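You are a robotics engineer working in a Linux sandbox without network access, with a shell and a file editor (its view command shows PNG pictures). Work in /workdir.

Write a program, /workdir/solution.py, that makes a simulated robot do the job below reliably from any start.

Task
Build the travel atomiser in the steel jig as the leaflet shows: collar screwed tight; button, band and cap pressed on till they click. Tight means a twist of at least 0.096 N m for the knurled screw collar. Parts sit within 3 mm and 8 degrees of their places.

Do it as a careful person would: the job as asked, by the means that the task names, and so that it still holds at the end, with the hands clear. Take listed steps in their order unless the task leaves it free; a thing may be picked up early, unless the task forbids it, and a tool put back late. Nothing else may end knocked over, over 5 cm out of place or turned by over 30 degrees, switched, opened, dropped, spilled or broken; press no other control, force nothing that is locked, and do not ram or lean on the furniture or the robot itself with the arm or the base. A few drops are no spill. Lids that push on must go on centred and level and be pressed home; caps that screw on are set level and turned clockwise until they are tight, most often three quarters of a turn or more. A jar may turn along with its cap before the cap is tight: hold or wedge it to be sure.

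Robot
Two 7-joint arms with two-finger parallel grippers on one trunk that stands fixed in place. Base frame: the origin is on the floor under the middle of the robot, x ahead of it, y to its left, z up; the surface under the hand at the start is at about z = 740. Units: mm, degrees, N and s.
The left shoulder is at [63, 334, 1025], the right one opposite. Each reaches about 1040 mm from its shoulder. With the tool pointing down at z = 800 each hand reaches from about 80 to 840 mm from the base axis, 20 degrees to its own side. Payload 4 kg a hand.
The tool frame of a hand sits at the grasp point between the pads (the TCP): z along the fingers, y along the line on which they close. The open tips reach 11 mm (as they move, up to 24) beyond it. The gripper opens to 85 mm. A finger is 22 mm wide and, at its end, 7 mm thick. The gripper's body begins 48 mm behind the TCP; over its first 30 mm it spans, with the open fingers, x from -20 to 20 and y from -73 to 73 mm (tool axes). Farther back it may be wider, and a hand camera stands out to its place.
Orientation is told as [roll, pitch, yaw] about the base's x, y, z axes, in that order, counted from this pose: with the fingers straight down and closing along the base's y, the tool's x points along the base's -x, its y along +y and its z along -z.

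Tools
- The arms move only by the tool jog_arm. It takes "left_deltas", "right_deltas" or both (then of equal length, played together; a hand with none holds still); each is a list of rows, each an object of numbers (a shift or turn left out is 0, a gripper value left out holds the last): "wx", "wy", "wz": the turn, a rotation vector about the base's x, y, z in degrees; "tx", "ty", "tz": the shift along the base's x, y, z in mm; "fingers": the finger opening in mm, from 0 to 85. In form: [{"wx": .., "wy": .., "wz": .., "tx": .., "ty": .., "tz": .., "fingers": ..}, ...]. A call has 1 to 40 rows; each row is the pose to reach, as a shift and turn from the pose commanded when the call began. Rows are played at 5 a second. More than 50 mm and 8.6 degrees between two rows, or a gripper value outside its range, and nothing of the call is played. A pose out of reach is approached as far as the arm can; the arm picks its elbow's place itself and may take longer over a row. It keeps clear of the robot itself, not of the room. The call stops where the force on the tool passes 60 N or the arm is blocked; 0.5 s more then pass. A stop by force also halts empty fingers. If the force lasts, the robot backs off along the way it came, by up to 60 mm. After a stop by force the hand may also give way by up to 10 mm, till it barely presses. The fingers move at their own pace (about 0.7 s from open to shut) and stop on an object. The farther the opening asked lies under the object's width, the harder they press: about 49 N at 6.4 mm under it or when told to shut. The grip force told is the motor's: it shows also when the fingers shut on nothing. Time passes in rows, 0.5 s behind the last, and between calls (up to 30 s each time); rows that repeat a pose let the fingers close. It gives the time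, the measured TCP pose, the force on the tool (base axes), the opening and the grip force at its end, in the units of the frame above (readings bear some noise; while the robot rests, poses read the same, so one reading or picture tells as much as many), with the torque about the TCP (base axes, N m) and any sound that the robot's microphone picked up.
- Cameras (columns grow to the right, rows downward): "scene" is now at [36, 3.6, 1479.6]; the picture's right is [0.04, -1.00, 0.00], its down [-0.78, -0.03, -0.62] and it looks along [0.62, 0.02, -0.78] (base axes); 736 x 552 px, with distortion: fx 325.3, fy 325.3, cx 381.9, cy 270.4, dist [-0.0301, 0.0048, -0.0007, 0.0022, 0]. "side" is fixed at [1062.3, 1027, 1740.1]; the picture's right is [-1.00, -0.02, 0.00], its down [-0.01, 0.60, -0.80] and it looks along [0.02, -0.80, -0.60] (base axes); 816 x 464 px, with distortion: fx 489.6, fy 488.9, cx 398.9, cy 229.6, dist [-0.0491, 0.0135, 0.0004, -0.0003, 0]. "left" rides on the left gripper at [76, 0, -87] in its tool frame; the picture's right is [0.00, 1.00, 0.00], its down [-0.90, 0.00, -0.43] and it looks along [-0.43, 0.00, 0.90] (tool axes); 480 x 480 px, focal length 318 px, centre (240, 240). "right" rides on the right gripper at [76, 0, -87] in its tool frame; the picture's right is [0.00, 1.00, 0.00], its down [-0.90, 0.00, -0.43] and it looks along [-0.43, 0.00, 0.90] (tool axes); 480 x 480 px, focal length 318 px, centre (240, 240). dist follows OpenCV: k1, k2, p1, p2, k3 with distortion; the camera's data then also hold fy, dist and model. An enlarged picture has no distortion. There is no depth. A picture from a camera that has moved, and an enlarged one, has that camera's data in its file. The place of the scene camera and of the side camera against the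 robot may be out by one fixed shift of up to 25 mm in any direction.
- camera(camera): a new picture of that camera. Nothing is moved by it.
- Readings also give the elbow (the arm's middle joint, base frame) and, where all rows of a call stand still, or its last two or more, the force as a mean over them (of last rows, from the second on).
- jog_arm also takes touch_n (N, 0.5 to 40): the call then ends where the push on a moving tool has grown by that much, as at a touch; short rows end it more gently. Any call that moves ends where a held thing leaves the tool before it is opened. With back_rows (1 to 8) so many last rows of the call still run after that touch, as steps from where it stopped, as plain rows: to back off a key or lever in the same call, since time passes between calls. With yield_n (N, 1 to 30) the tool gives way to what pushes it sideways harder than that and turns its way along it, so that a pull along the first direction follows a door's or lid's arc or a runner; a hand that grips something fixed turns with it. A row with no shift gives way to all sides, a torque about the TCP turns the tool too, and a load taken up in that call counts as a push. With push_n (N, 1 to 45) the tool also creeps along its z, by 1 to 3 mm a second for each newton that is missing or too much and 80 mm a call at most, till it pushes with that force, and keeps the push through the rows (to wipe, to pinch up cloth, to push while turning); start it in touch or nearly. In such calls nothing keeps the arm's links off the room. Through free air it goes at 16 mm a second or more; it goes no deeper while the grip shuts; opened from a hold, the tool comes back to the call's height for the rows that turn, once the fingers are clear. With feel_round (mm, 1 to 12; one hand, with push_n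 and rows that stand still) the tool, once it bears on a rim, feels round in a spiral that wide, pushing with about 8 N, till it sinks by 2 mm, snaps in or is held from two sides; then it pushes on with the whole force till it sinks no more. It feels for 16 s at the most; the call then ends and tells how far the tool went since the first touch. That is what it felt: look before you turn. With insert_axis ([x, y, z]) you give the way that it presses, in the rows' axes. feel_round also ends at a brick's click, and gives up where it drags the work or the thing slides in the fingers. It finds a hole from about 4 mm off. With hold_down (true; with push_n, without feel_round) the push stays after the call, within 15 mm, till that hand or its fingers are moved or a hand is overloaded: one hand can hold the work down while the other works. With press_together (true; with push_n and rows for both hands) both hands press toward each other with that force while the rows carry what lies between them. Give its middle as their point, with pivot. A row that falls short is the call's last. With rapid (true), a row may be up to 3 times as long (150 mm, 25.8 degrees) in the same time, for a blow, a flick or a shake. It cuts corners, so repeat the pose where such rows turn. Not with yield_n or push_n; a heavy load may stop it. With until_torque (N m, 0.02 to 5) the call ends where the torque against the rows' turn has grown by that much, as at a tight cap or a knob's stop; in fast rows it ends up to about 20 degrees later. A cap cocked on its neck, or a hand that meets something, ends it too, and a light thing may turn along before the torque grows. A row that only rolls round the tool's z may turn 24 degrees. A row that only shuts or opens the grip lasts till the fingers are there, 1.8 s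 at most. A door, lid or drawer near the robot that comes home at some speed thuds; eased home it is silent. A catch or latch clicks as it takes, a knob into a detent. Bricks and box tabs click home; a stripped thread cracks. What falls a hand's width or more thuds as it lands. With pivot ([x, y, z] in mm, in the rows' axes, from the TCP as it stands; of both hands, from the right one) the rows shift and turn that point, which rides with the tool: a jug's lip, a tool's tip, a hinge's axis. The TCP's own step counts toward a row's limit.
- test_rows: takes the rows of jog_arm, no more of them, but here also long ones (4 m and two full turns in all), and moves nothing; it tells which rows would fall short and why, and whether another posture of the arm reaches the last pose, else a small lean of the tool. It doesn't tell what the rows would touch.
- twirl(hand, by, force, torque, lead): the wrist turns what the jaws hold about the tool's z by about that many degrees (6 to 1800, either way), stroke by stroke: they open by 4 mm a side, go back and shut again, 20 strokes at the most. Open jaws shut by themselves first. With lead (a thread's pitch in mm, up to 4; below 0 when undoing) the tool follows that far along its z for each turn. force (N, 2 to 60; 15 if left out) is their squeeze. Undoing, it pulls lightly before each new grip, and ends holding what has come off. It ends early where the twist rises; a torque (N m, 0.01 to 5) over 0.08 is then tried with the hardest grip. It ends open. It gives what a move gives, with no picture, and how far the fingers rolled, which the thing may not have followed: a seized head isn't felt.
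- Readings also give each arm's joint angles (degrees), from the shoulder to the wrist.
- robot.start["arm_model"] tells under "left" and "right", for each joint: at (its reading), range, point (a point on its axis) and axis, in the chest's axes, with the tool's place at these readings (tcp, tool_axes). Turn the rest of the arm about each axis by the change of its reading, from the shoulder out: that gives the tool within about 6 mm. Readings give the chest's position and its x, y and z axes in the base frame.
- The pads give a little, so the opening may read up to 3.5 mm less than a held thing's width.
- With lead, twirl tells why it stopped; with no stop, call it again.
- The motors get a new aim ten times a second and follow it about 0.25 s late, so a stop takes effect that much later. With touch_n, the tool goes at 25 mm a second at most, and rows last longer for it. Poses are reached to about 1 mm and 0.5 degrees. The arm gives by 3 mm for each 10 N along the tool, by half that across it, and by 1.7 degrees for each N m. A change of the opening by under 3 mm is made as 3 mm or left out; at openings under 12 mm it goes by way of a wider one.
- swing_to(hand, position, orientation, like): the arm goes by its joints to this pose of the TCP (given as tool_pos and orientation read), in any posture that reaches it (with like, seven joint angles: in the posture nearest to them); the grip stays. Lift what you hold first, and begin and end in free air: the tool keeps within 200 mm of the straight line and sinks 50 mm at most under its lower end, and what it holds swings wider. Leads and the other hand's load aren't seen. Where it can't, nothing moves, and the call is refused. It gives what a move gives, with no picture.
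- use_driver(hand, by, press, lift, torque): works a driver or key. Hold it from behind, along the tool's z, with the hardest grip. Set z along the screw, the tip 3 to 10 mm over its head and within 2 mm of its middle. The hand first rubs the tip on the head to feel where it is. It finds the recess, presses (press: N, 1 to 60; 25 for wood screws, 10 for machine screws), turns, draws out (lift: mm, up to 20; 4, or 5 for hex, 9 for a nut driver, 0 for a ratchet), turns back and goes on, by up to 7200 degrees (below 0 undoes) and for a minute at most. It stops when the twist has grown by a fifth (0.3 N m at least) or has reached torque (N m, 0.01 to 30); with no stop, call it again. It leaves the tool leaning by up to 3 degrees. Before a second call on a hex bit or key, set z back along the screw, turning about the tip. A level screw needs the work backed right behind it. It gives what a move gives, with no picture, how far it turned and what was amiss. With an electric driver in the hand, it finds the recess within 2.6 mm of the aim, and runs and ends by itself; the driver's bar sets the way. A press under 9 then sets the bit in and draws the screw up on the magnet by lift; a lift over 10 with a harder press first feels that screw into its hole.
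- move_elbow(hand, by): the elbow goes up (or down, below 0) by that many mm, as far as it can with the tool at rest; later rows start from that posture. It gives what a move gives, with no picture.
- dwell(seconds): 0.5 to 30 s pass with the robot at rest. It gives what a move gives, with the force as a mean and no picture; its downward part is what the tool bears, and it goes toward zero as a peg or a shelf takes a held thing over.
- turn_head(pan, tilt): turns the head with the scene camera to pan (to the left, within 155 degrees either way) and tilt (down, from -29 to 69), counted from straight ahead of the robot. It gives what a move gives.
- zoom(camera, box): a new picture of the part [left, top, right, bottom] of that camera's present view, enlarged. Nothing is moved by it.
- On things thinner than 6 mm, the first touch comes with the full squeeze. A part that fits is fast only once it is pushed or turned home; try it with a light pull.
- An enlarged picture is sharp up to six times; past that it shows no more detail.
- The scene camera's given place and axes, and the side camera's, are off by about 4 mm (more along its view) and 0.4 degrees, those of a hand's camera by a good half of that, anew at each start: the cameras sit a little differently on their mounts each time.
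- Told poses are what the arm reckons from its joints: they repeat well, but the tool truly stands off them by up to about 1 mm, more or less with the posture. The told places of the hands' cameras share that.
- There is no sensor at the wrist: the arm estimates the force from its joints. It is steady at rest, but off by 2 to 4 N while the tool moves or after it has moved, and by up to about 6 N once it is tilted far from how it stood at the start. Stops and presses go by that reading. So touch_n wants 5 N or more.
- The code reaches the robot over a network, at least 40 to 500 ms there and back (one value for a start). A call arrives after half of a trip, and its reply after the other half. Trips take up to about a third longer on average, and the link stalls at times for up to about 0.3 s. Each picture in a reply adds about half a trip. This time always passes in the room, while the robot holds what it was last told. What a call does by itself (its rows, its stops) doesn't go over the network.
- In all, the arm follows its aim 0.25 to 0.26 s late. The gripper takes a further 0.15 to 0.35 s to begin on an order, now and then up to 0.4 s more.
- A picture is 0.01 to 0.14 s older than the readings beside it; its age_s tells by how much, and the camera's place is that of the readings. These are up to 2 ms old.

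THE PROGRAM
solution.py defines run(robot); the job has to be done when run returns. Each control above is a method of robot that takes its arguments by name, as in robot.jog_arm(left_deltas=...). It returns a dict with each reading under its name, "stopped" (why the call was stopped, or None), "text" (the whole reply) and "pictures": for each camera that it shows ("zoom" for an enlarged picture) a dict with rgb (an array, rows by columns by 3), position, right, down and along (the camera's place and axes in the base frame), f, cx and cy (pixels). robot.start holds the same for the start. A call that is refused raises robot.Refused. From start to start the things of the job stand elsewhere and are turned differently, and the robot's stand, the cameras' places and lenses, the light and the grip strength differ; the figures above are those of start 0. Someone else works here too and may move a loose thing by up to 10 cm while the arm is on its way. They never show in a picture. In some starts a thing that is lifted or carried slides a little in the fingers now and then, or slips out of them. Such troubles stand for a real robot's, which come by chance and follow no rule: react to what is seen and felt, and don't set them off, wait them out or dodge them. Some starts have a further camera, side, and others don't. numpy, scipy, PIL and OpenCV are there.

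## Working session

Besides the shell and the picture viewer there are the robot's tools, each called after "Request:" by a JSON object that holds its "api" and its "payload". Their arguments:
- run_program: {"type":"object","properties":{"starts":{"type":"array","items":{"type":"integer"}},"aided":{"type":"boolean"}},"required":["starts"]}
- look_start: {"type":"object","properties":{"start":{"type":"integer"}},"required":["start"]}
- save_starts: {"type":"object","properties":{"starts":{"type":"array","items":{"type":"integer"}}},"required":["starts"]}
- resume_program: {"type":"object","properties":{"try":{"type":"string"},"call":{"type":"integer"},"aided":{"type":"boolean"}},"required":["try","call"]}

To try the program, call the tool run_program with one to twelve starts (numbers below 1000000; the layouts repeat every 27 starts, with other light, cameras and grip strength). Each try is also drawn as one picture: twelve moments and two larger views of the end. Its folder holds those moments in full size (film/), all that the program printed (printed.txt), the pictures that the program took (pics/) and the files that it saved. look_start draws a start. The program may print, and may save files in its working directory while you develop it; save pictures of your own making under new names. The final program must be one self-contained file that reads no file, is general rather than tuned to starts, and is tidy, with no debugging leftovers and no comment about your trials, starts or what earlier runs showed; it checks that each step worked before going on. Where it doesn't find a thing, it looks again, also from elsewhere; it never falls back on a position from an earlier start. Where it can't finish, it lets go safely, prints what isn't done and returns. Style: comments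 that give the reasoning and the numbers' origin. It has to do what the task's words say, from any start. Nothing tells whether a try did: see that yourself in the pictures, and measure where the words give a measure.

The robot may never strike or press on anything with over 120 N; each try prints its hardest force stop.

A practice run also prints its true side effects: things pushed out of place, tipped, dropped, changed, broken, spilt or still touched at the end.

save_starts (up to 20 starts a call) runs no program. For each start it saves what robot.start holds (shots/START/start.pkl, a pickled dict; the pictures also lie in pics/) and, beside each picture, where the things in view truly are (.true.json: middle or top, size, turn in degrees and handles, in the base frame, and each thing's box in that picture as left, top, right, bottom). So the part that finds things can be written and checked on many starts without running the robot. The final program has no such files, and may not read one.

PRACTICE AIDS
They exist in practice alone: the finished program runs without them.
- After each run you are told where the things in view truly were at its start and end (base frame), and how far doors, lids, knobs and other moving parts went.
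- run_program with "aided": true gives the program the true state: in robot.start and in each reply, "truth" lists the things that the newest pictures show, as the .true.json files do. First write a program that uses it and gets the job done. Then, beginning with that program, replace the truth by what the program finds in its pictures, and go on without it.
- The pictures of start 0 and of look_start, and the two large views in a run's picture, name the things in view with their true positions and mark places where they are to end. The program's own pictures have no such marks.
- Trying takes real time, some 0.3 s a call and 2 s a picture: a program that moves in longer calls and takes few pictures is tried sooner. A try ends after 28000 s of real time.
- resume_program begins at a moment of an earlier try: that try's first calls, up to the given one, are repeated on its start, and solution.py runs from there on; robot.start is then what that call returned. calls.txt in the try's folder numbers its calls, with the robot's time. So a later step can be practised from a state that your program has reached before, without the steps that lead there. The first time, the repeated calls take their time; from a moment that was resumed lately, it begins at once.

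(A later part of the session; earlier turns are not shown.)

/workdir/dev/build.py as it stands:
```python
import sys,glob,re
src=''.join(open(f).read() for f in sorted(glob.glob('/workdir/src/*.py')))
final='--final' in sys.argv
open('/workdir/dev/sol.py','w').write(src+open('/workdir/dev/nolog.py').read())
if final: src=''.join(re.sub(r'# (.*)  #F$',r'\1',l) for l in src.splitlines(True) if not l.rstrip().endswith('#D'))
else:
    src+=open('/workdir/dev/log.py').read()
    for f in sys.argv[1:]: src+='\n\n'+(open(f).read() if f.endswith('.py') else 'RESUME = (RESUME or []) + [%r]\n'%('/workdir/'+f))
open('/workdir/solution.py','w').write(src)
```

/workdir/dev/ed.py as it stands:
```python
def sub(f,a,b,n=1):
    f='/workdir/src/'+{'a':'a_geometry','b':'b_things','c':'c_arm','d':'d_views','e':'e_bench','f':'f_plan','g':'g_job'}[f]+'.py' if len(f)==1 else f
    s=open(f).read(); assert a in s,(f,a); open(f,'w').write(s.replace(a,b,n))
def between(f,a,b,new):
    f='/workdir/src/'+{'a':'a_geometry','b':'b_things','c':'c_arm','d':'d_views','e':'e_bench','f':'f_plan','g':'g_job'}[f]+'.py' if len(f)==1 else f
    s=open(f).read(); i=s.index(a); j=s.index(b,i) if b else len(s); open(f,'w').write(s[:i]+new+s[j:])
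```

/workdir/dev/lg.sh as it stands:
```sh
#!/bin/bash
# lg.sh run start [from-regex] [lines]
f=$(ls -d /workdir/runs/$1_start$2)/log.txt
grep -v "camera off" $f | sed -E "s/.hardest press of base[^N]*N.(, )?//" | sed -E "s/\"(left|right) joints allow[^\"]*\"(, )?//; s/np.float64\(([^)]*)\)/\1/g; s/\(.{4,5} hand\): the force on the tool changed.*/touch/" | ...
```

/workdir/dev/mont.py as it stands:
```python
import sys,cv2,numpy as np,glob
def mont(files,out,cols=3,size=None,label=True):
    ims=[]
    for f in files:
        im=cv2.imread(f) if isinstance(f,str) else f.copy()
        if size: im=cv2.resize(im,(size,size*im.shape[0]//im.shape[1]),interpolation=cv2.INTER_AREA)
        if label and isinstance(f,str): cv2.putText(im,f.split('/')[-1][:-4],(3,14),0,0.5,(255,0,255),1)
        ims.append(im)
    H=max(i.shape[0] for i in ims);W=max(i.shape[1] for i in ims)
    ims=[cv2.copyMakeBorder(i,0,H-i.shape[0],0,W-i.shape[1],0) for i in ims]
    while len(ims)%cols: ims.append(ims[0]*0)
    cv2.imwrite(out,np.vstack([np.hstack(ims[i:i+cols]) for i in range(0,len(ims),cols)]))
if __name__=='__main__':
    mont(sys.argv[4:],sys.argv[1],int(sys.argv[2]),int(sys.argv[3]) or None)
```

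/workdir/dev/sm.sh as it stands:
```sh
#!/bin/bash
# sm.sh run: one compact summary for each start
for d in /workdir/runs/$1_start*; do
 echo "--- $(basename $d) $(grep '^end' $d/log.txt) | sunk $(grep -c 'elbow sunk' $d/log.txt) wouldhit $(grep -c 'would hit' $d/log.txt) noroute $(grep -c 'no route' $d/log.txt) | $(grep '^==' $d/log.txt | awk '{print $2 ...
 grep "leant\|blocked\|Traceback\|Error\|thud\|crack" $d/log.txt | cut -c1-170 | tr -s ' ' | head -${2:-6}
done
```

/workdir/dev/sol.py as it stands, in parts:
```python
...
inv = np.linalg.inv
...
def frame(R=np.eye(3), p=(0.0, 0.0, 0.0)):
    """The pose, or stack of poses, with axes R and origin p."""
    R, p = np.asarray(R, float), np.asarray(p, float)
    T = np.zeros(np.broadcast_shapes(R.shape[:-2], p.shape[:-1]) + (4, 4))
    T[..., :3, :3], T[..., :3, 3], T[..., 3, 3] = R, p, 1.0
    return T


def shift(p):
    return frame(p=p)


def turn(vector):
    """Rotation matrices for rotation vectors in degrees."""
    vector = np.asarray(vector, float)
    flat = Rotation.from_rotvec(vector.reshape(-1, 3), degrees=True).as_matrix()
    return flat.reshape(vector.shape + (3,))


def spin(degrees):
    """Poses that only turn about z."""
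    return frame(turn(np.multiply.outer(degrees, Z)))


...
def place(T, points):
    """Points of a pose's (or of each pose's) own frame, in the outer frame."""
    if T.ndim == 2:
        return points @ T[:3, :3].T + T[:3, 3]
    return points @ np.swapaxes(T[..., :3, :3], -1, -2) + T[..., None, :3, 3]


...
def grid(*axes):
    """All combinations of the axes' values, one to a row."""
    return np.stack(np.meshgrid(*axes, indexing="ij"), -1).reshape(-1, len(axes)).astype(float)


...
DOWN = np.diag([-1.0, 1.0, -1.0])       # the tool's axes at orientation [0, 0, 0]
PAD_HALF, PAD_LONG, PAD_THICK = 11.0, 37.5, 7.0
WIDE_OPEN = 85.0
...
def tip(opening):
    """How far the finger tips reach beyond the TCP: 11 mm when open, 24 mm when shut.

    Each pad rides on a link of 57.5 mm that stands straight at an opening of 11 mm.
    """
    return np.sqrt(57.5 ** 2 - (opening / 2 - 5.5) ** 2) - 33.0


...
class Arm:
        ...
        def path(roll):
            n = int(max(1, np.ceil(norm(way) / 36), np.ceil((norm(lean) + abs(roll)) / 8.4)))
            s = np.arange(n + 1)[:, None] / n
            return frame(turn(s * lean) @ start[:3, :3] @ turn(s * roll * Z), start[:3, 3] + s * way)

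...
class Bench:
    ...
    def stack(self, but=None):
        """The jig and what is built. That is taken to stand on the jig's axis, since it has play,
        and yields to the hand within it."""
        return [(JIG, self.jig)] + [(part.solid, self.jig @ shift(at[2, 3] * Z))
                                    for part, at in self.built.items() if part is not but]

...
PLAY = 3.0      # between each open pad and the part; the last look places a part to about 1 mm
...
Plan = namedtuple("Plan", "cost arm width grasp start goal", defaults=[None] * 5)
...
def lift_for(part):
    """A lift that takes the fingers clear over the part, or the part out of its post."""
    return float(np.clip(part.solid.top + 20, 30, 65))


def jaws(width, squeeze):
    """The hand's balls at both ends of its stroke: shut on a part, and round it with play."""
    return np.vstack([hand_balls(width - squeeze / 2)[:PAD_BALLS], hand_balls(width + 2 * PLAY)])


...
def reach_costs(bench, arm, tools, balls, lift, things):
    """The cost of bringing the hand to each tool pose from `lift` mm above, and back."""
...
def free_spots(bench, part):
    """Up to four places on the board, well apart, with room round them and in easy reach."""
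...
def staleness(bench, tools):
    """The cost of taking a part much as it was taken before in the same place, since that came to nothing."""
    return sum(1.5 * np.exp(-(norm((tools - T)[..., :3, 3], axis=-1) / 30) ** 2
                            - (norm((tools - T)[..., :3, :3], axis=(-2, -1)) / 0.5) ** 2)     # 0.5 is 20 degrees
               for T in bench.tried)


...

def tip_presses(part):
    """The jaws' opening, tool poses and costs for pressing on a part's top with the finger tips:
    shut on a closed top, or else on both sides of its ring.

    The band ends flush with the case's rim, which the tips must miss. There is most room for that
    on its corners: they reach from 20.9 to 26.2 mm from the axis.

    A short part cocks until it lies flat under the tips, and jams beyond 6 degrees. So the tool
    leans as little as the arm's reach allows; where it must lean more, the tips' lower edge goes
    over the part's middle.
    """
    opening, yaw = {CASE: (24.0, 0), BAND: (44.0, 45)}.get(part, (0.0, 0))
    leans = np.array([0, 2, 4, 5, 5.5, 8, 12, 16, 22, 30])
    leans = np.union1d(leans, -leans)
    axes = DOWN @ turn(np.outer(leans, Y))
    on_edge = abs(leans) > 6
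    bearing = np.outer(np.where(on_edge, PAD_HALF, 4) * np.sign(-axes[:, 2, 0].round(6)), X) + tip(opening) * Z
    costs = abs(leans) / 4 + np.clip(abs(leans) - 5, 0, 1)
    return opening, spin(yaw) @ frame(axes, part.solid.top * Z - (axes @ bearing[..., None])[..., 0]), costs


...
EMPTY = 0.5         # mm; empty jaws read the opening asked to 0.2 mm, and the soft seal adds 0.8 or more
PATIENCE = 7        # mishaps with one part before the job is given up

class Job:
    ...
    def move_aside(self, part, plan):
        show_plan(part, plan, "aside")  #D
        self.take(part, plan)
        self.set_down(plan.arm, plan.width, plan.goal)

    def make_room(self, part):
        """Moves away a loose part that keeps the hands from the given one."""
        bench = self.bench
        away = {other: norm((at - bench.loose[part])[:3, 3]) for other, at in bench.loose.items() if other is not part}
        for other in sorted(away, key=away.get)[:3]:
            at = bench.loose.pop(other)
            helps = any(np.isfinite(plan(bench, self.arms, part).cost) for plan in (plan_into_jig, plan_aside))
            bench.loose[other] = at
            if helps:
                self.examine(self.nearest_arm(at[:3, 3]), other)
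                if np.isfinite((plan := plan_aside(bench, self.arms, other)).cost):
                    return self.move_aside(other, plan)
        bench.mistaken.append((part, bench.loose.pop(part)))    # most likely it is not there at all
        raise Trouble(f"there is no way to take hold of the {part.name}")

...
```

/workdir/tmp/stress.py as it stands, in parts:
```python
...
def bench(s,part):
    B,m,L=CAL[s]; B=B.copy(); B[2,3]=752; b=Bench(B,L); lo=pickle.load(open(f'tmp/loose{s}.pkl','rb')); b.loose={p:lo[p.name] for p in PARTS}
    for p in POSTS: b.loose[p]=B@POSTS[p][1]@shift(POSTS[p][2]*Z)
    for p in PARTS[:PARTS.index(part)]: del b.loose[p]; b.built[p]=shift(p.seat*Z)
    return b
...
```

Request:
{"api": "run_program", "payload": {"starts": [109,110,111,112,115,118,124,128,117,123], "aided": true}}

```text
start 109: the program ran to its end; ended at 1231 s after 638 calls; force stops 0; side effects: none; picture: runs/047_start109/film.png
truly, at the start (base frame, mm): square atomiser case middle [663.0, -111.0, 783.0], turned 1.0 degrees; square refill vial middle [564.0, -46.0, 792.0], turned -71.0 degrees; neck seal middle [715.0, -110.0, 764.0], turned 90.0 degrees; atomiser pump middle [610.0, 160.0, 795.0], turned 90.0 degrees; leather case sleeve middle [522.0, -146.0, 763.0], turned 141.0 degrees; knurled screw collar middle [677.0, 246.0, 749.0], turned 5.0 degrees; spray button middle [689.0, 197.0, 759.0], turned 108.0 degrees; copper trim band middle [715.0, -180.0, 756.0], turned 90.0 degrees; tall atomiser cap middle [663.0, 75.0, 769.0], turned -1.0 degrees; atomiser leaflet middle [382.0, 32.0, 873.0], turned 89.0 degrees; atomiser parts board middle [655.0, -10.0, 777.0], turned 90.0 degrees; steel atomiser jig middle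 [685.0, -10.0, 764.0], turned 90.0 degrees
truly, at the end (base frame, mm): square atomiser case middle [686.0, -9.0, 791.0], turned 0.0 degrees; square refill vial middle [685.0, -8.0, 804.0], turned 180.0 degrees; neck seal middle [685.0, -8.0, 844.0], turned 177.0 degrees; atomiser pump middle [685.0, -7.0, 830.0], turned -167.0 degrees; leather case sleeve middle [686.0, -8.0, 796.0], turned 0.0 degrees; knurled screw collar middle [685.0, -8.0, 846.0], turned 107.0 degrees; spray button middle [685.0, -8.0, 871.0], turned 75.0 degrees; copper trim band middle [686.0, -9.0, 818.0], turned 90.0 degrees; tall atomiser cap middle [686.0, -9.0, 854.0], turned 180.0 degrees
At the collar: the collar slipped out of the fingers.
At the collar: the collar is no longer where it was.
The atomiser is built.

start 110: the program ran to its end; ended at 1015 s after 539 calls; force stops 0; side effects: none; picture: runs/047_start110/film.png
truly, at the start (base frame, mm): square atomiser case middle [578.0, -170.0, 783.0], turned -3.0 degrees; square refill vial middle [552.0, 108.0, 792.0], turned -120.0 degrees; neck seal middle [715.0, -110.0, 764.0], turned 90.0 degrees; atomiser pump middle [610.0, 160.0, 795.0], turned 90.0 degrees; leather case sleeve middle [521.0, -99.0, 762.0], turned -115.0 degrees; knurled screw collar middle [650.0, 235.0, 751.0], turned -38.0 degrees; spray button middle [572.0, 223.0, 747.0], turned -172.0 degrees; copper trim band middle [635.0, -273.0, 744.0], turned -41.0 degrees; tall atomiser cap middle [628.0, 84.0, 769.0], turned 2.0 degrees; atomiser leaflet middle [390.0, -10.0, 873.0], turned 90.0 degrees; atomiser parts board middle [655.0, -10.0, 777.0], turned 90.0 degrees; steel atomiser jig middle [685.0, -10.0, 764.0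], turned 90.0 degrees
truly, at the end (base frame, mm): square atomiser case middle [686.0, -9.0, 791.0], turned 0.0 degrees; square refill vial middle [686.0, -9.0, 804.0], turned -90.0 degrees; atomiser pump middle [687.0, -9.0, 830.0], turned -7.0 degrees; leather case sleeve middle [686.0, -9.0, 796.0], turned 91.0 degrees; knurled screw collar middle [686.0, -9.0, 846.0], turned 5.0 degrees; spray button middle [687.0, -9.0, 871.0], turned 100.0 degrees; copper trim band middle [686.0, -9.0, 818.0], turned -90.0 degrees; tall atomiser cap middle [686.0, -9.0, 854.0], turned -179.0 degrees
The atomiser is built.

start 111: the program ran to its end; ended at 1049 s after 536 calls; force stops 0; side effects: none; picture: runs/047_start111/film.png
truly, at the start (base frame, mm): square atomiser case middle [520.0, -237.0, 771.0], turned -7.0 degrees; square refill vial middle [528.0, -306.0, 780.0], turned -96.0 degrees; neck seal middle [715.0, -210.0, 764.0], turned 90.0 degrees; atomiser pump middle [610.0, 60.0, 795.0], turned 90.0 degrees; leather case sleeve middle [562.0, 32.0, 768.0], turned 2.0 degrees; knurled screw collar middle [573.0, 130.0, 749.0], turned -12.0 degrees; spray button middle [676.0, -247.0, 759.0], turned 92.0 degrees; copper trim band middle [619.0, -394.0, 744.0], turned -152.0 degrees; tall atomiser cap middle [596.0, -215.0, 769.0], turned 6.0 degrees; atomiser leaflet middle [386.0, -110.0, 873.0], turned 91.0 degrees; atomiser parts board middle [655.0, -110.0, 777.0], turned 90.0 degrees; steel atomiser jig middle [685.0, -110.0, 764.0], turned 90.0 degrees
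truly, at the end (base frame, mm): square atomiser case middle [686.0, -110.0, 791.0], turned 180.0 degrees; square refill vial middle [685.0, -110.0, 804.0], turned -89.0 degrees; atomiser pump middle [686.0, -110.0, 830.0], turned -10.0 degrees; leather case sleeve middle [686.0, -110.0, 796.0], turned 0.0 degrees; knurled screw collar middle [685.0, -110.0, 846.0], turned -43.0 degrees; copper trim band middle [686.0, -110.0, 818.0], turned -180.0 degrees; tall atomiser cap middle [686.0, -110.0, 854.0], turned 180.0 degrees
The atomiser is built.

start 112: the program ran to its end; ended at 1153 s after 538 calls; force stops 0; side effects: none; picture: runs/047_start112/film.png
truly, at the start (base frame, mm): square atomiser case middle [570.0, -156.0, 783.0], turned 112.0 degrees; square refill vial middle [656.0, 149.0, 792.0], turned -179.0 degrees; neck seal middle [715.0, -60.0, 764.0], turned 90.0 degrees; atomiser pump middle [610.0, 210.0, 795.0], turned 90.0 degrees; leather case sleeve middle [665.0, -50.0, 768.0], turned -13.0 degrees; knurled screw collar middle [674.0, 230.0, 761.0], turned 59.0 degrees; spray button middle [580.0, 302.0, 747.0], turned 40.0 degrees; copper trim band middle [701.0, -262.0, 744.0], turned 175.0 degrees; tall atomiser cap middle [503.0, -56.0, 757.0], turned 168.0 degrees; atomiser leaflet middle [380.0, -8.0, 873.0], turned 90.0 degrees; atomiser parts board middle [655.0, 40.0, 777.0], turned 90.0 degrees; steel atomiser jig middle [685.0, 40.0, 764.0], turned 90.0 degrees
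truly, at the end (base frame, mm): square atomiser case middle [685.0, 40.0, 791.0], turned 89.0 degrees; square refill vial middle [685.0, 40.0, 804.0], turned -91.0 degrees; atomiser pump middle [685.0, 40.0, 830.0], turned 162.0 degrees; leather case sleeve middle [685.0, 39.0, 796.0], turned 89.0 degrees; knurled screw collar middle [685.0, 40.0, 846.0], turned 133.0 degrees; spray button middle [685.0, 40.0, 871.0], turned 94.0 degrees; copper trim band middle [685.0, 40.0, 818.0], turned -90.0 degrees; tall atomiser cap middle [685.0, 40.0, 854.0], turned 180.0 degrees
The atomiser is built.

start 115: the program ran to its end; ended at 1129 s after 567 calls; force stops 0; side effects: none; picture: runs/047_start115/film.png
truly, at the start (base frame, mm): square atomiser case middle [514.0, 57.0, 769.0], turned -91.0 degrees; square refill vial middle [501.0, 99.0, 775.0], turned -91.0 degrees; neck seal middle [715.0, -60.0, 764.0], turned 90.0 degrees; atomiser pump middle [610.0, 210.0, 795.0], turned 90.0 degrees; leather case sleeve middle [519.0, -28.0, 758.0], turned 102.0 degrees; knurled screw collar middle [603.0, 279.0, 749.0], turned 101.0 degrees; spray button middle [680.0, 110.0, 759.0], turned -28.0 degrees; copper trim band middle [571.0, -229.0, 744.0], turned -66.0 degrees; tall atomiser cap middle [657.0, -56.0, 769.0], turned -23.0 degrees; atomiser leaflet middle [398.0, 46.0, 873.0], turned 90.0 degrees; atomiser parts board middle [655.0, 40.0, 777.0], turned 90.0 degrees; steel atomiser jig middle [685.0, 40.0, 764.0], turned 90.0 degrees
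truly, at the end (base frame, mm): square atomiser case middle [685.0, 39.0, 791.0], turned 180.0 degrees; square refill vial middle [685.0, 40.0, 804.0], turned 0.0 degrees; atomiser pump middle [685.0, 40.0, 830.0], turned 89.0 degrees; leather case sleeve middle [685.0, 40.0, 796.0], turned 0.0 degrees; knurled screw collar middle [685.0, 40.0, 846.0], turned 155.0 degrees; spray button middle [685.0, 41.0, 871.0], turned 67.0 degrees; copper trim band middle [685.0, 39.0, 818.0], turned 0.0 degrees; tall atomiser cap middle [685.0, 39.0, 854.0], turned -90.0 degrees
The atomiser is built.

start 118: the program ran to its end; ended at 803 s after 416 calls; force stops 0; side effects: none; picture: runs/047_start118/film.png
truly, at the start (base frame, mm): square atomiser case middle [547.0, 111.0, 783.0], turned -172.0 degrees; square refill vial middle [607.0, -195.0, 792.0], turned 26.0 degrees; neck seal middle [715.0, -110.0, 764.0], turned 90.0 degrees; atomiser pump middle [610.0, 160.0, 795.0], turned 90.0 degrees; leather case sleeve middle [573.0, -41.0, 768.0], turned -119.0 degrees; knurled screw collar middle [662.0, 241.0, 749.0], turned -10.0 degrees; spray button middle [701.0, 218.0, 747.0], turned -45.0 degrees; copper trim band middle [716.0, -304.0, 744.0], turned 175.0 degrees; tall atomiser cap middle [508.0, 194.0, 757.0], turned -176.0 degrees; atomiser leaflet middle [397.0, -42.0, 873.0], turned 93.0 degrees; atomiser parts board middle [655.0, -10.0, 777.0], turned 90.0 degrees; steel atomiser jig middle [685.0, -10.0, 764.0], turned 90.0 degrees
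truly, at the end (base frame, mm): square atomiser case middle [686.0, -9.0, 791.0], turned -90.0 degrees; square refill vial middle [686.0, -10.0, 804.0], turned -90.0 degrees; neck seal middle [538.0, -151.0, 746.0], turned -64.0 degrees; atomiser pump middle [610.0, 160.0, 795.0], turned 90.0 degrees; leather case sleeve middle [573.0, -41.0, 768.0], turned -119.0 degrees; knurled screw collar middle [662.0, 241.0, 749.0], turned -10.0 degrees; spray button middle [701.0, 218.0, 747.0], turned -45.0 degrees; copper trim band middle [716.0, -304.0, 744.0], turned 175.0 degrees; tall atomiser cap middle [508.0, 194.0, 757.0], turned -176.0 degrees
At the vial: the vial slipped out of the fingers.
At the neck seal: the neck seal slipped out of the fingers.
At the neck seal: the neck seal slipped out of the fingers.
At the neck seal: there is no way to take hold of the neck seal.
At the neck seal: the neck seal was not found.
At the neck seal: there is no way to take hold of the neck seal.
At the neck seal: there is no way to take hold of the neck seal.
At the neck seal: the neck seal was not found.
Stopped: the neck seal could not be fitted.
Not done: neck seal, pump, collar, button, sleeve, band, cap.

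start 124: the program ran to its end; ended at 908 s after 551 calls; force stops 0; side effects: none; picture: runs/047_start124/film.png
truly, at the start (base frame, mm): square atomiser case middle [523.0, -88.0, 771.0], turned -13.0 degrees; square refill vial middle [586.0, 98.0, 792.0], turned 4.0 degrees; neck seal middle [715.0, -60.0, 764.0], turned 90.0 degrees; atomiser pump middle [610.0, 210.0, 795.0], turned 90.0 degrees; leather case sleeve middle [599.0, -108.0, 768.0], turned -88.0 degrees; knurled screw collar middle [665.0, 202.0, 761.0], turned -17.0 degrees; spray button middle [657.0, 294.0, 747.0], turned -90.0 degrees; copper trim band middle [618.0, -194.0, 752.0], turned 101.0 degrees; tall atomiser cap middle [557.0, 7.0, 769.0], turned -147.0 degrees; atomiser leaflet middle [384.0, 28.0, 873.0], turned 89.0 degrees; steel atomiser jig middle [685.0, 40.0, 764.0], turned 90.0 degrees; atomiser parts board middle [655.0, 40.0, 777.0], turned 90.0 degrees
truly, at the end (base frame, mm): square atomiser case middle [686.0, 39.0, 791.0], turned 90.0 degrees; square refill vial middle [686.0, 40.0, 804.0], turned 90.0 degrees; atomiser pump middle [686.0, 39.0, 830.0], turned 62.0 degrees; leather case sleeve middle [686.0, 39.0, 796.0], turned -90.0 degrees; knurled screw collar middle [686.0, 40.0, 846.0], turned -19.0 degrees; spray button middle [686.0, 39.0, 871.0], turned -155.0 degrees; copper trim band middle [686.0, 39.0, 818.0], turned -1.0 degrees; tall atomiser cap middle [686.0, 39.0, 854.0], turned 180.0 degrees
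The atomiser is built.

start 128: the program ran to its end; ended at 962 s after 565 calls; force stops 0; side effects: none; picture: runs/047_start128/film.png
truly, at the start (base frame, mm): square atomiser case middle [589.0, 63.0, 783.0], turned 32.0 degrees; square refill vial middle [644.0, 156.0, 792.0], turned -119.0 degrees; neck seal middle [715.0, -160.0, 764.0], turned 90.0 degrees; atomiser pump middle [610.0, 110.0, 795.0], turned 90.0 degrees; leather case sleeve middle [660.0, 55.0, 768.0], turned -125.0 degrees; knurled screw collar middle [715.0, 40.0, 761.0], turned 90.0 degrees; spray button middle [604.0, 178.0, 747.0], turned -10.0 degrees; copper trim band middle [689.0, -226.0, 756.0], turned -31.0 degrees; tall atomiser cap middle [589.0, -206.0, 769.0], turned 4.0 degrees; atomiser leaflet middle [399.0, -11.0, 873.0], turned 93.0 degrees; atomiser parts board middle [655.0, -60.0, 777.0], turned 90.0 degrees; steel atomiser jig middle [685.0, -60.0, 764.0], turned 90.0 degrees
truly, at the end (base frame, mm): square atomiser case middle [686.0, -59.0, 791.0], turned 0.0 degrees; square refill vial middle [686.0, -59.0, 804.0], turned 0.0 degrees; atomiser pump middle [686.0, -59.0, 830.0], turned 18.0 degrees; leather case sleeve middle [687.0, -58.0, 796.0], turned 0.0 degrees; knurled screw collar middle [686.0, -59.0, 846.0], turned 10.0 degrees; spray button middle [686.0, -59.0, 871.0], turned -61.0 degrees; copper trim band middle [686.0, -59.0, 818.0], turned -91.0 degrees; tall atomiser cap middle [686.0, -59.0, 854.0], turned 89.0 degrees
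The atomiser is built.

start 117: the program ran to its end; ended at 989 s after 592 calls; force stops 0; side effects: none; picture: runs/047_start117/film.png
truly, at the start (base frame, mm): square atomiser case middle [714.0, -40.0, 783.0], turned 79.0 degrees; square refill vial middle [705.0, 295.0, 792.0], turned -2.0 degrees; atomiser pump middle [660.0, 260.0, 795.0], turned 90.0 degrees; leather case sleeve middle [597.0, -89.0, 768.0], turned 151.0 degrees; knurled screw collar middle [622.0, 346.0, 749.0], turned 35.0 degrees; spray button middle [751.0, 280.0, 759.0], turned 126.0 degrees; copper trim band middle [674.0, -146.0, 751.0], turned -89.0 degrees; tall atomiser cap middle [708.0, 189.0, 769.0], turned 19.0 degrees; atomiser leaflet middle [439.0, 151.0, 873.0], turned 87.0 degrees; atomiser parts board middle [705.0, 90.0, 777.0], turned 90.0 degrees; steel atomiser jig middle [735.0, 90.0, 764.0], turned 90.0 degrees
truly, at the end (base frame, mm): square atomiser case middle [736.0, 89.0, 791.0], turned 90.0 degrees; square refill vial middle [736.0, 90.0, 804.0], turned 90.0 degrees; atomiser pump middle [737.0, 90.0, 830.0], turned 128.0 degrees; leather case sleeve middle [736.0, 89.0, 796.0], turned -90.0 degrees; knurled screw collar middle [736.0, 90.0, 846.0], turned -96.0 degrees; spray button middle [737.0, 90.0, 871.0], turned 98.0 degrees; copper trim band middle [736.0, 89.0, 818.0], turned 0.0 degrees; tall atomiser cap middle [736.0, 89.0, 854.0], turned 180.0 degrees
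At the sleeve: the sleeve slipped out of the fingers.
The atomiser is built.

start 123: the program ran to its end; ended at 1481 s after 736 calls; force stops 0; side effects: none; picture: runs/047_start123/film.png
truly, at the start (base frame, mm): square atomiser case middle [633.0, -102.0, 783.0], turned -73.0 degrees; square refill vial middle [662.0, -9.0, 792.0], turned 47.0 degrees; neck seal middle [765.0, -10.0, 764.0], turned 90.0 degrees; atomiser pump middle [660.0, 260.0, 795.0], turned 90.0 degrees; leather case sleeve middle [615.0, 258.0, 768.0], turned 102.0 degrees; knurled screw collar middle [655.0, 355.0, 749.0], turned -98.0 degrees; spray button middle [634.0, 343.0, 747.0], turned -121.0 degrees; copper trim band middle [695.0, -148.0, 751.0], turned 18.0 degrees; tall atomiser cap middle [607.0, 45.0, 769.0], turned -178.0 degrees; atomiser leaflet middle [452.0, 47.0, 873.0], turned 88.0 degrees; atomiser parts board middle [705.0, 90.0, 777.0], turned 90.0 degrees; steel atomiser jig middle [735.0, 90.0, 764.0], turned 90.0 degrees
truly, at the end (base frame, mm): square atomiser case middle [736.0, 90.0, 791.0], turned 0.0 degrees; square refill vial middle [736.0, 91.0, 804.0], turned 90.0 degrees; atomiser pump middle [737.0, 91.0, 831.0], turned 176.0 degrees; leather case sleeve middle [736.0, 91.0, 796.0], turned 90.0 degrees; knurled screw collar middle [736.0, 91.0, 846.0], turned -179.0 degrees; spray button middle [736.0, 92.0, 871.0], turned 8.0 degrees; copper trim band middle [736.0, 90.0, 818.0], turned -91.0 degrees; tall atomiser cap middle [736.0, 90.0, 854.0], turned -91.0 degrees
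At the sleeve: the sleeve slipped out of the fingers.
At the band: the band slipped out of the fingers.
At the band: the band slipped out of the fingers.
At the band: the band slipped out of the fingers.
The atomiser is built.
```

```bash
cd /workdir && dev/sm.sh 047 3; dev/lg.sh 047 118 "== neck seal" 70 190 | grep -v "^parts"; grep "^parts" runs/047_start118/log.txt | grep -o "neck seal \[[^|]*" ; ls runs/047_start118 | grep examine_neck
```

```text
--- 047_start109 end call 638 t 1231 real 1616 cpu 166 | sunk 8 wouldhit 0 noroute 0 | cas2 via2 nec2 pum2 col6 but3 sle2 ban3 cap3 
--- 047_start110 end call 539 t 1015 real 1507 cpu 155 | sunk 4 wouldhit 0 noroute 0 | cas2 via2 nec2 pum2 col3 but3 sle2 ban3 cap3 
--- 047_start111 end call 536 t 1049 real 1469 cpu 115 | sunk 2 wouldhit 0 noroute 0 | cas2 via2 nec2 pum2 col3 but3 sle2 ban3 cap3 
--- 047_start112 end call 538 t 1153 real 1550 cpu 120 | sunk 4 wouldhit 0 noroute 0 | cas2 via2 nec2 pum2 col3 but3 sle2 ban3 cap3 
--- 047_start115 end call 567 t 1128 real 1574 cpu 163 | sunk 8 wouldhit 0 noroute 0 | cas3 via2 nec2 pum2 col3 but3 sle2 ban3 cap3 
--- 047_start117 end call 592 t 990 real 1462 cpu 142 | sunk 2 wouldhit 0 noroute 0 | cas2 via2 nec2 pum3 col3 but3 sle3 ban3 cap3 
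--- 047_start118 end call 416 t 803 real 1249 cpu 370 | sunk 2 wouldhit 0 noroute 0 | cas2 via3 nec7 
 > 187 jog_arm ['heard: thud', 'stopped in row 8 (right hand): the held thing left the tool; the commanded pose is now the measured one']
--- 047_start123 end call 736 t 1481 real 1934 cpu 240 | sunk 4 wouldhit 0 noroute 0 | cas2 via2 nec2 pum2 col3 but3 sle3 ban6 cap3 
 > 387 jog_arm ['heard: thud', 'stopped in row 9 (left hand): the held thing left the tool; the commanded pose is now the measured one']
 > 473 jog_arm ['heard: thud', 'stopped in row 12 (right hand): the held thing left the tool; the commanded pose is now the measured one']
 > 525 jog_arm ['heard: thud', 'stopped in row 6 (left hand): the held thing left the tool; the commanded pose is now the measured one']
--- 047_start124 end call 551 t 908 real 1474 cpu 178 | sunk 2 wouldhit 0 noroute 0 | cas2 via2 nec2 pum2 col3 but3 sle2 ban3 cap3 
--- 047_start128 end call 565 t 962 real 1401 cpu 120 | sunk 6 wouldhit 0 noroute 0 | cas2 via2 nec2 pum2 col3 but3 sle2 ban3 cap3 
== neck seal 0 call 167 t 310 real 565 cpu 92
 examine 1.00 of [100. 71.] moved [ 0.1 -0.3 -0.2] tilt 0.6 ERR [ 0.1 0.7 -0.4] tilt 0
 plan jig neck seal 1.0 right w 16 pitch 8 [ 3.3 0. 29.9]
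 hover 0.96 107 [-0.2 -0.1 0. ]
 grip short -0.0 w 11.2 [1.3 0.2 2.7]
 > 187 jog_arm ['heard: thud', 'stopped in row 8 (right hand): the held thing left the tool; the commanded pose is now the measured one']
!! At the neck seal: the neck seal slipped out of the fingers.
== neck seal 1 call 187 t 344 real 602 cpu 97
survey: board 0.8770908609410971 [ 0.1 1. -0. ]
 examine 0.92 of [57. 53. 51. 56.] moved [ 0.8 0.9 -0.3] tilt 57.0 ERR [-0.6 0.8 -0. ] tilt 57
 plan jig neck seal 1.6 right w 16 pitch 12 [ 8.3 0. 29.4]
 hover 0.97 105 [-0.4 0. -0.1]
 grip short 0.0 w 11.6 [3.1 0.4 1. ]
 > 238 jog_arm ['stopped in row 21 (right hand): the held thing left the tool; the commanded pose is now the measured one']
!! At the neck seal: the neck seal slipped out of the fingers.
== neck seal 2 call 238 t 430 real 694 cpu 113
survey: board 0.8539197249333743 [ 0. -0.9 0. ]
 examine 0.93 of [93. 65.] moved [-0.9 0.8 -2.3] tilt 56.9 ERR [-0.1 0.7 -0.2] tilt 57
 plan jig neck seal inf
!! At the neck seal: there is no way to take hold of the neck seal.
== neck seal 3 call 277 t 496 real 833 cpu 194
survey: board 0.88458057567778 [0.1 0.7 0. ]
!! At the neck seal: the neck seal was not found.
== neck seal 4 call 308 t 565 real 894 cpu 206
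survey: board 0.8898010534215812 [0.3 0.4 0. ]
 examine 0.89 of [50. 54. 54. 47.] moved [-0.5 1.7 -3.4] tilt 56.9 ERR [-0.1 0.4 -0.2] tilt 57
 plan jig neck seal inf
!! At the neck seal: there is no way to take hold of the neck seal.
== neck seal 5 call 347 t 634 real 1028 cpu 286
survey: board 0.9122190512254439 [-0.3 -0.2 0. ]
 examine 0.90 of [53. 53. 51. 49.] moved [-0.3 2. -7.7] tilt 56.9 ERR [-0.1 0.2 -0.2] tilt 57
 plan jig neck seal inf
!! At the neck seal: there is no way to take hold of the neck seal.
== neck seal 6 call 383 t 723 real 1179 cpu 359
survey: board 0.8336243037055158 [-0.2 0. 0. ]
!! At the neck seal: the neck seal was not found.
!! Stopped: the neck seal could not be fitted.
!! Not done: neck seal, pump, collar, button, sleeve, band, cap.
end call 416 t 803 real 1249 cpu 370
neck seal [ 715. -109.  764.] t4 ERR [ 0.1  0.8 -0.3] tilt 0 
neck seal [ 715. -109.  764.] t5 ERR [ 0.   0.9 -0.2] tilt 0 
neck seal [ 653. -182.  758.] t160 ERR [-1.4 -0.2  0.3] tilt 57 MISSING []
neck seal [ 539. -151.  748.] t58 ERR [ 0.8 -0.1  2.1] tilt 57 MISSING []
neck seal [ 538. -152.  749.] t174 ERR [ 0.4 -1.3  3.2] tilt 57 MISSING []
neck seal [ 538. -153.  753.] t174 ERR [ 0.2 -1.8  7.5] tilt 57 MISSING []
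k032_examine_neck_seal.jpg
k033_examine_neck_seal.jpg
k041_examine_neck_seal.jpg
k042_examine_neck_seal.jpg
k050_examine_neck_seal.jpg
k051_examine_neck_seal.jpg
k064_examine_neck_seal.jpg
k065_examine_neck_seal.jpg
k072_examine_neck_seal.jpg
k073_examine_neck_seal.jpg
```

```bash
cd /workdir && python dev/mont.py tmp/m.png 4 360 runs/047_start118/k04[12]_examine_neck_seal.jpg runs/047_start118/k05[01]_examine_neck_seal.jpg runs/047_start118/k04[4-9]_survey.jpg runs/047_start118/k06[45]_examine_neck_seal.jpg; for s in 109 110 111 112 115 117 123 124 128; do dev/lg.sh 047 $s "== neck seal" 200 170 | sed '/== pump/,$d' | grep -E "in short" | cut -c1-120; done; dev/lg.sh 047 123 "== band" 40 150 | grep -E "plan|grip|>|!!|examine"
```

```text
 in short 0.8 (0, 0, 0) [ 0.2 -0.4] [-0.2 -2.1 3.8] w 11.2 TRUE [685.0, -10.0] [839.0, 849.0] tilt 0 yaw 165.0
 in short 1.0 (0, 0, 0) [-0.2 0. ] [-0.7 2.3 4.7] w 11.9 TRUE [685.0, -10.0] [839.0, 849.0] tilt 0 yaw 39.0
 in short 0.3 (0, 0, 0) [0.5 0.8] [ 1.3 -0.9 2.3] w 12.0 TRUE [686.0, -110.0] [839.0, 849.0] tilt 0 yaw 98.0
 in short 0.9 (0, 0, 0) [0. 0.6] [-1.1 -1.5 1.2] w 11.5 TRUE [685.0, 39.0] [839.0, 849.0] tilt 0 yaw 76.0
 in short 0.6 (0, 0, 0) [-0.2 0.3] [0.1 1.2 4. ] w 12.4 TRUE [685.0, 40.0] [839.0, 849.0] tilt 0 yaw 150.0
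 in short 1.4 (0, 0, 0) [0.6 0.1] [0.8 0.1 5.5] w 11.9 TRUE [735.0, 90.0] [839.0, 849.0] tilt 0 yaw 62.0
 in short 0.2 (0, 0, 0) [ 0.4 -0.1] [-1. 0.1 2.4] w 12.0 TRUE [735.0, 89.0] [839.0, 849.0] tilt 0 yaw 19.0
 in short 0.5 (0, 0, 0) [0. 1.] [-0.1 -1.7 2.9] w 11.5 TRUE [685.0, 40.0] [839.0, 849.0] tilt 0 yaw 30.0
 in short 0.7 (0, 0, 0) [-0.5 0.2] [ 0. -0.1 5.5] w 12.2 TRUE [685.0, -60.0] [839.0, 849.0] tilt 0 yaw 44.0
 examine 0.94 of [94.] moved [-0.2 1.5 -2.5] tilt 17.1 ERR [ 0.4 -0.1 -0.4] tilt 17
 plan jig band 2.0 right w 37 pitch 30 [-5.5 0. 24.7]
 grip short 0.2 w 36.8 [-2.2 1.2 2. ]
 > 473 jog_arm ['heard: thud', 'stopped in row 12 (right hand): the held thing left the tool; the commanded pose is now the measured one']
!! At the band: the band slipped out of the fingers.
 examine 0.90 of [90.] moved [-0.3 0.3 -0.4] tilt 0.2 ERR [ 0.5 0.6 -0.4] tilt 180
 plan jig band 1.5 left w 37 pitch 12 [ 4.6 0. 26.3]
 grip short 1.2 w 36.8 [ 0. -0.7 0.6]
 > 525 jog_arm ['heard: thud', 'stopped in row 6 (left hand): the held thing left the tool; the commanded pose is now the measured one']
!! At the band: the band slipped out of the fingers.
 examine 0.95 of [95.] moved [-0.4 -0.1 0.1] tilt 0.2 ERR [-0.2 -0.4 -0.3] tilt 180
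 plan jig band 2.9 left w 37 pitch 12 [ 4.6 0. 26.3]
 grip short 0.1 w 36.8 [0. 0.8 1.9]
 > 574 jog_arm ['stopped in row 5 (left hand): the held thing left the tool; the commanded pose is now the measured one']
!! At the band: the band slipped out of the fingers.
 examine 0.95 of [95.] moved [-0.6 -0.6 0.7] tilt 0.3 ERR [ 0.1 -0.8 -0.1] tilt 180
 plan jig band 3.1 right w 37 pitch 22 [-8.3 0. 26.4]
 grip short 0.2 w 36.8 [0.5 0.4 1.3]
```

View /workdir/tmp/m.png

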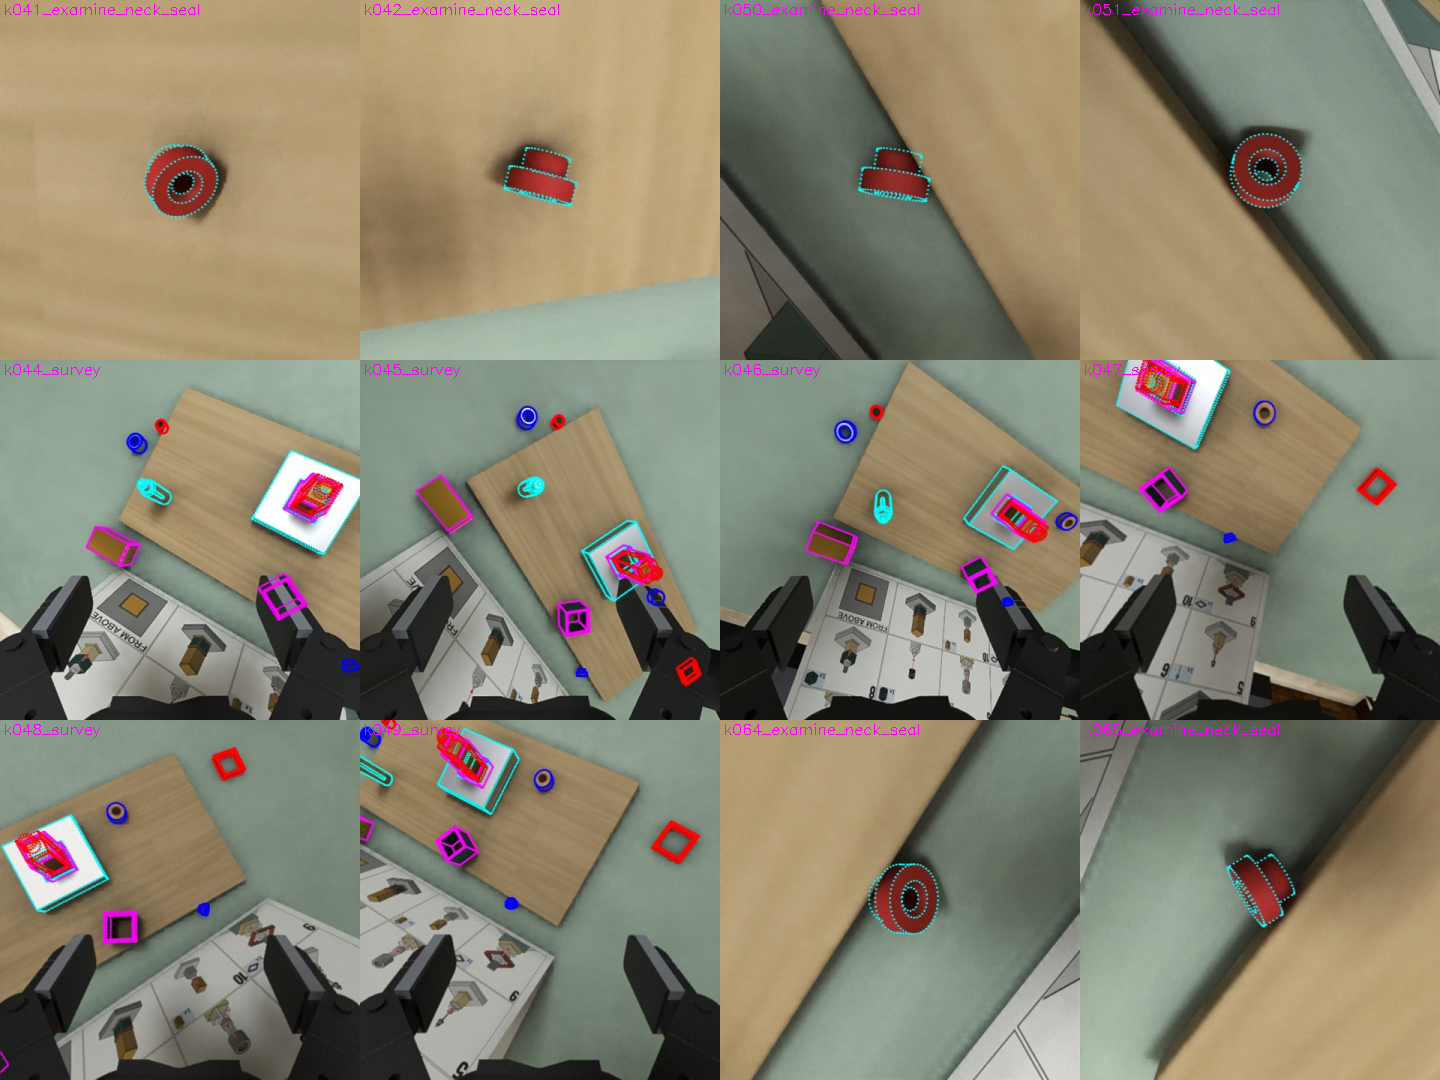

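```bash
cd /workdir && python - <<'E'
import sys; sys.path.insert(0,'dev')
from ed import *
sub('f','''def tip_presses(part):
''','''def rough_grasps(part, pose, yaw):
    """Grasps from above with the jaws closing in a given level direction, however the part lies
    to them: the jaws' width, the tool poses, their costs. The part may turn as they shut."""
    axes = spin(yaw)[:3, :3] @ DOWN
    hull = place(pose, part.solid.hull)
    across = hull @ axes[:, 1]
    width, touched = np.ptp(across), [hull[across < across.min() + 0.7], hull[across > across.max() - 0.7]]
    pitch, aside, depth = grid([0, -15, 15, -30, 30], [0, -4, 4, -7, 7, -9, 9], [2, 3.5, 5, 8, 12]).T
    between = np.mean([points.mean(0) for points in touched], 0)
    offsets = np.stack([aside, 0 * aside, depth - tip(min(width, WIDE_OPEN))], 1)
    tools = frame(axes @ turn(np.outer(pitch, Y)), between) @ shift(offsets)

    # How far inside the pads' rims the part is touched; 5 mm is plenty. It must also clear the palm.
    margin = np.full(len(tools), 5.0)
    for points in touched:
        x, _, z = np.moveaxis(place(inv(tools), points), -1, 0)
        margin = np.minimum(margin, np.minimum(PAD_HALF - abs(x), tip(min(width, WIDE_OPEN)) - z).max(1))
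    possible = (margin > 1) & (place(inv(tools), hull)[..., 2].min(1) > -40) & (width + 2 * PLAY < WIDE_OPEN)
    return width, tools[possible], ((5 - margin) / 2 + (pitch / 50) ** 2)[possible]


def plan_out_of_corner(bench, arms, part):
    """The last resort for a part that has rolled against something: any grasp for which there is
    room, to bring it to a free place in the attitude that it has."""
    start, things, lift = bench.loose[part], bench.things(but=part), lift_for(part)
    foot = [*place(start, part.solid.middle)[:2], place(start, part.solid.hull)[:, 2].min() - 2]
    moves = (shift(free_spots(bench, part)) @ spin(np.arange(0, 360, 45)) @ shift(-np.array(foot))).reshape(-1, 4, 4)
    best = Plan(np.inf)
    for yaw, arm in product(range(0, 360, 5), arms if len(moves) else ()):
        width, tools, costs = rough_grasps(part, start, yaw)
        if len(tools):
            balls = jaws(width, 2 * part.squeeze)       # they may shut all the way
            costs = costs + staleness(bench, tools) + reach_costs(bench, arm, tools, balls, lift, things)
            if costs.min() < best.cost:
                tool = tools[costs.argmin()]
                total = costs.min() + reach_costs(bench, arm, moves @ tool, balls, lift, things)
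                if total.min() < best.cost:
                    best = Plan(total.min(), arm, width, inv(start) @ tool, start, moves[total.argmin()] @ start)
    return best


def tip_presses(part):
''')
sub('g','''        """Moves away a loose part that keeps the hands from the given one."""''','''        """Moves away a loose part that keeps the hands from the given one, or else that one itself."""''')
sub('g','''        bench.mistaken.append((part, bench.loose.pop(part)))    # most likely it is not there at all
''','''        if np.isfinite((plan := plan_out_of_corner(bench, self.arms, part)).cost):
            return self.move_aside(part, plan)
        bench.mistaken.append((part, bench.loose.pop(part)))    # perhaps it is not there at all
''')
sub('g','PATIENCE = 7        #','PATIENCE = 10       #')
E
python dev/build.py; cat tmp/stress.py | head -40; ls runs/047_start118/state*
```

```text
import sys; sys.path.insert(0,'/workdir/dev')
from data import *
class R: start=pickle.load(open('shots/0/start.pkl','rb'))
arms=[Arm(R,'left'),Arm(R,'right')]
CAL=pickle.load(open('tmp/cal.pkl','rb'))
def bench(s,part):
    B,m,L=CAL[s]; B=B.copy(); B[2,3]=752; b=Bench(B,L); lo=pickle.load(open(f'tmp/loose{s}.pkl','rb')); b.loose={p:lo[p.name] for p in PARTS}
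    for p in POSTS: b.loose[p]=B@POSTS[p][1]@shift(POSTS[p][2]*Z)
    for p in PARTS[:PARTS.index(part)]: del b.loose[p]; b.built[p]=shift(p.seat*Z)
    return b
def rest(b,part,xy,tilt,yaw):
    T=spin(yaw)@frame(turn(tilt*Y)); h=place(T,part.solid.hull); mid=place(T,part.solid.middle)
    T=shift([xy[0]-mid[0],xy[1]-mid[1],-h[:,2].min()])@T
    h=place(T,part.solid.hull); return shift((b.ground(h)-h[:,2]).max()*Z)@T
TILTS={CASE:[93,180],VIAL:[90],SEAL:[0,180,90,118],PUMP:[101],COLLAR:[90,180],BUTTON:[90,180],SLEEVE:[90],BAND:[0,90],CAP:[90,180]}
def chain(b,part):
    o=''
    for moves in range(4):
        d=plan_into_jig(b,arms,part)
        if d.cost>HANDLING+1.5:
            a=plan_aside(b,arms,part)
            if a.cost+2*moves<d.cost:
                o+=' aside %.1f(w%.0f p%.0f t%.0f)'%(a.cost,a.width,pitch_of(a.grasp),angle(a.goal[:3,2],Z)); h=place(a.goal,part.solid.hull)[:,2].min()-752; o+='f%.0f'%h; b.loose[part]=shift(-h*Z)@a.goal; continue
        if not np.isfinite(d.cost): return o+' STUCK'
        return o+' jig %.1f p%.0f'%(d.cost,pitch_of(d.grasp))
    return o+' LOOP'
if __name__=='__main__':
    rng=np.random.default_rng(int(sys.argv[1])); names=sys.argv[3:] or list(KEY)
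    for n in names:
        part=KEY[n]
        for tilt in TILTS[part]:
            for k in range(int(sys.argv[2])):
                s=int(rng.choice(list(CAL))); b=bench(s,part); c=b.loose[part][:2,3]
                for tries in range(99):
                    T=rest(b,part,c+rng.normal(size=2)*30,tilt,rng.uniform(0,360)); h=place(T,part.solid.hull)
                    if b.clearance(h,b.things(but=part)).min()>-0.5 and np.ptp(b.ground(h))<1 and b.ground(h).max()<760: break
                b.loose[part]=T; t=time.time()
                print('%s t%d L%d y%.0f'%(n,tilt,s,np.degrees(np.arctan2(T[1,2],T[0,2]))),place(T,part.solid.middle)[:2].round(),chain(b,part),'%.0fs'%(time.time()-t),flush=True)
runs/047_start118/state_103.pkl
runs/047_start118/state_158.pkl
runs/047_start118/state_167.pkl
runs/047_start118/state_187.pkl
runs/047_start118/state_238.pkl
runs/047_start118/state_277.pkl
runs/047_start118/state_308.pkl
runs/047_start118/state_347.pkl
runs/047_start118/state_383.pkl
runs/047_start118/state_43.pkl
runs/047_start118/state_73.pkl
runs/047_start118/state_83.pkl
```

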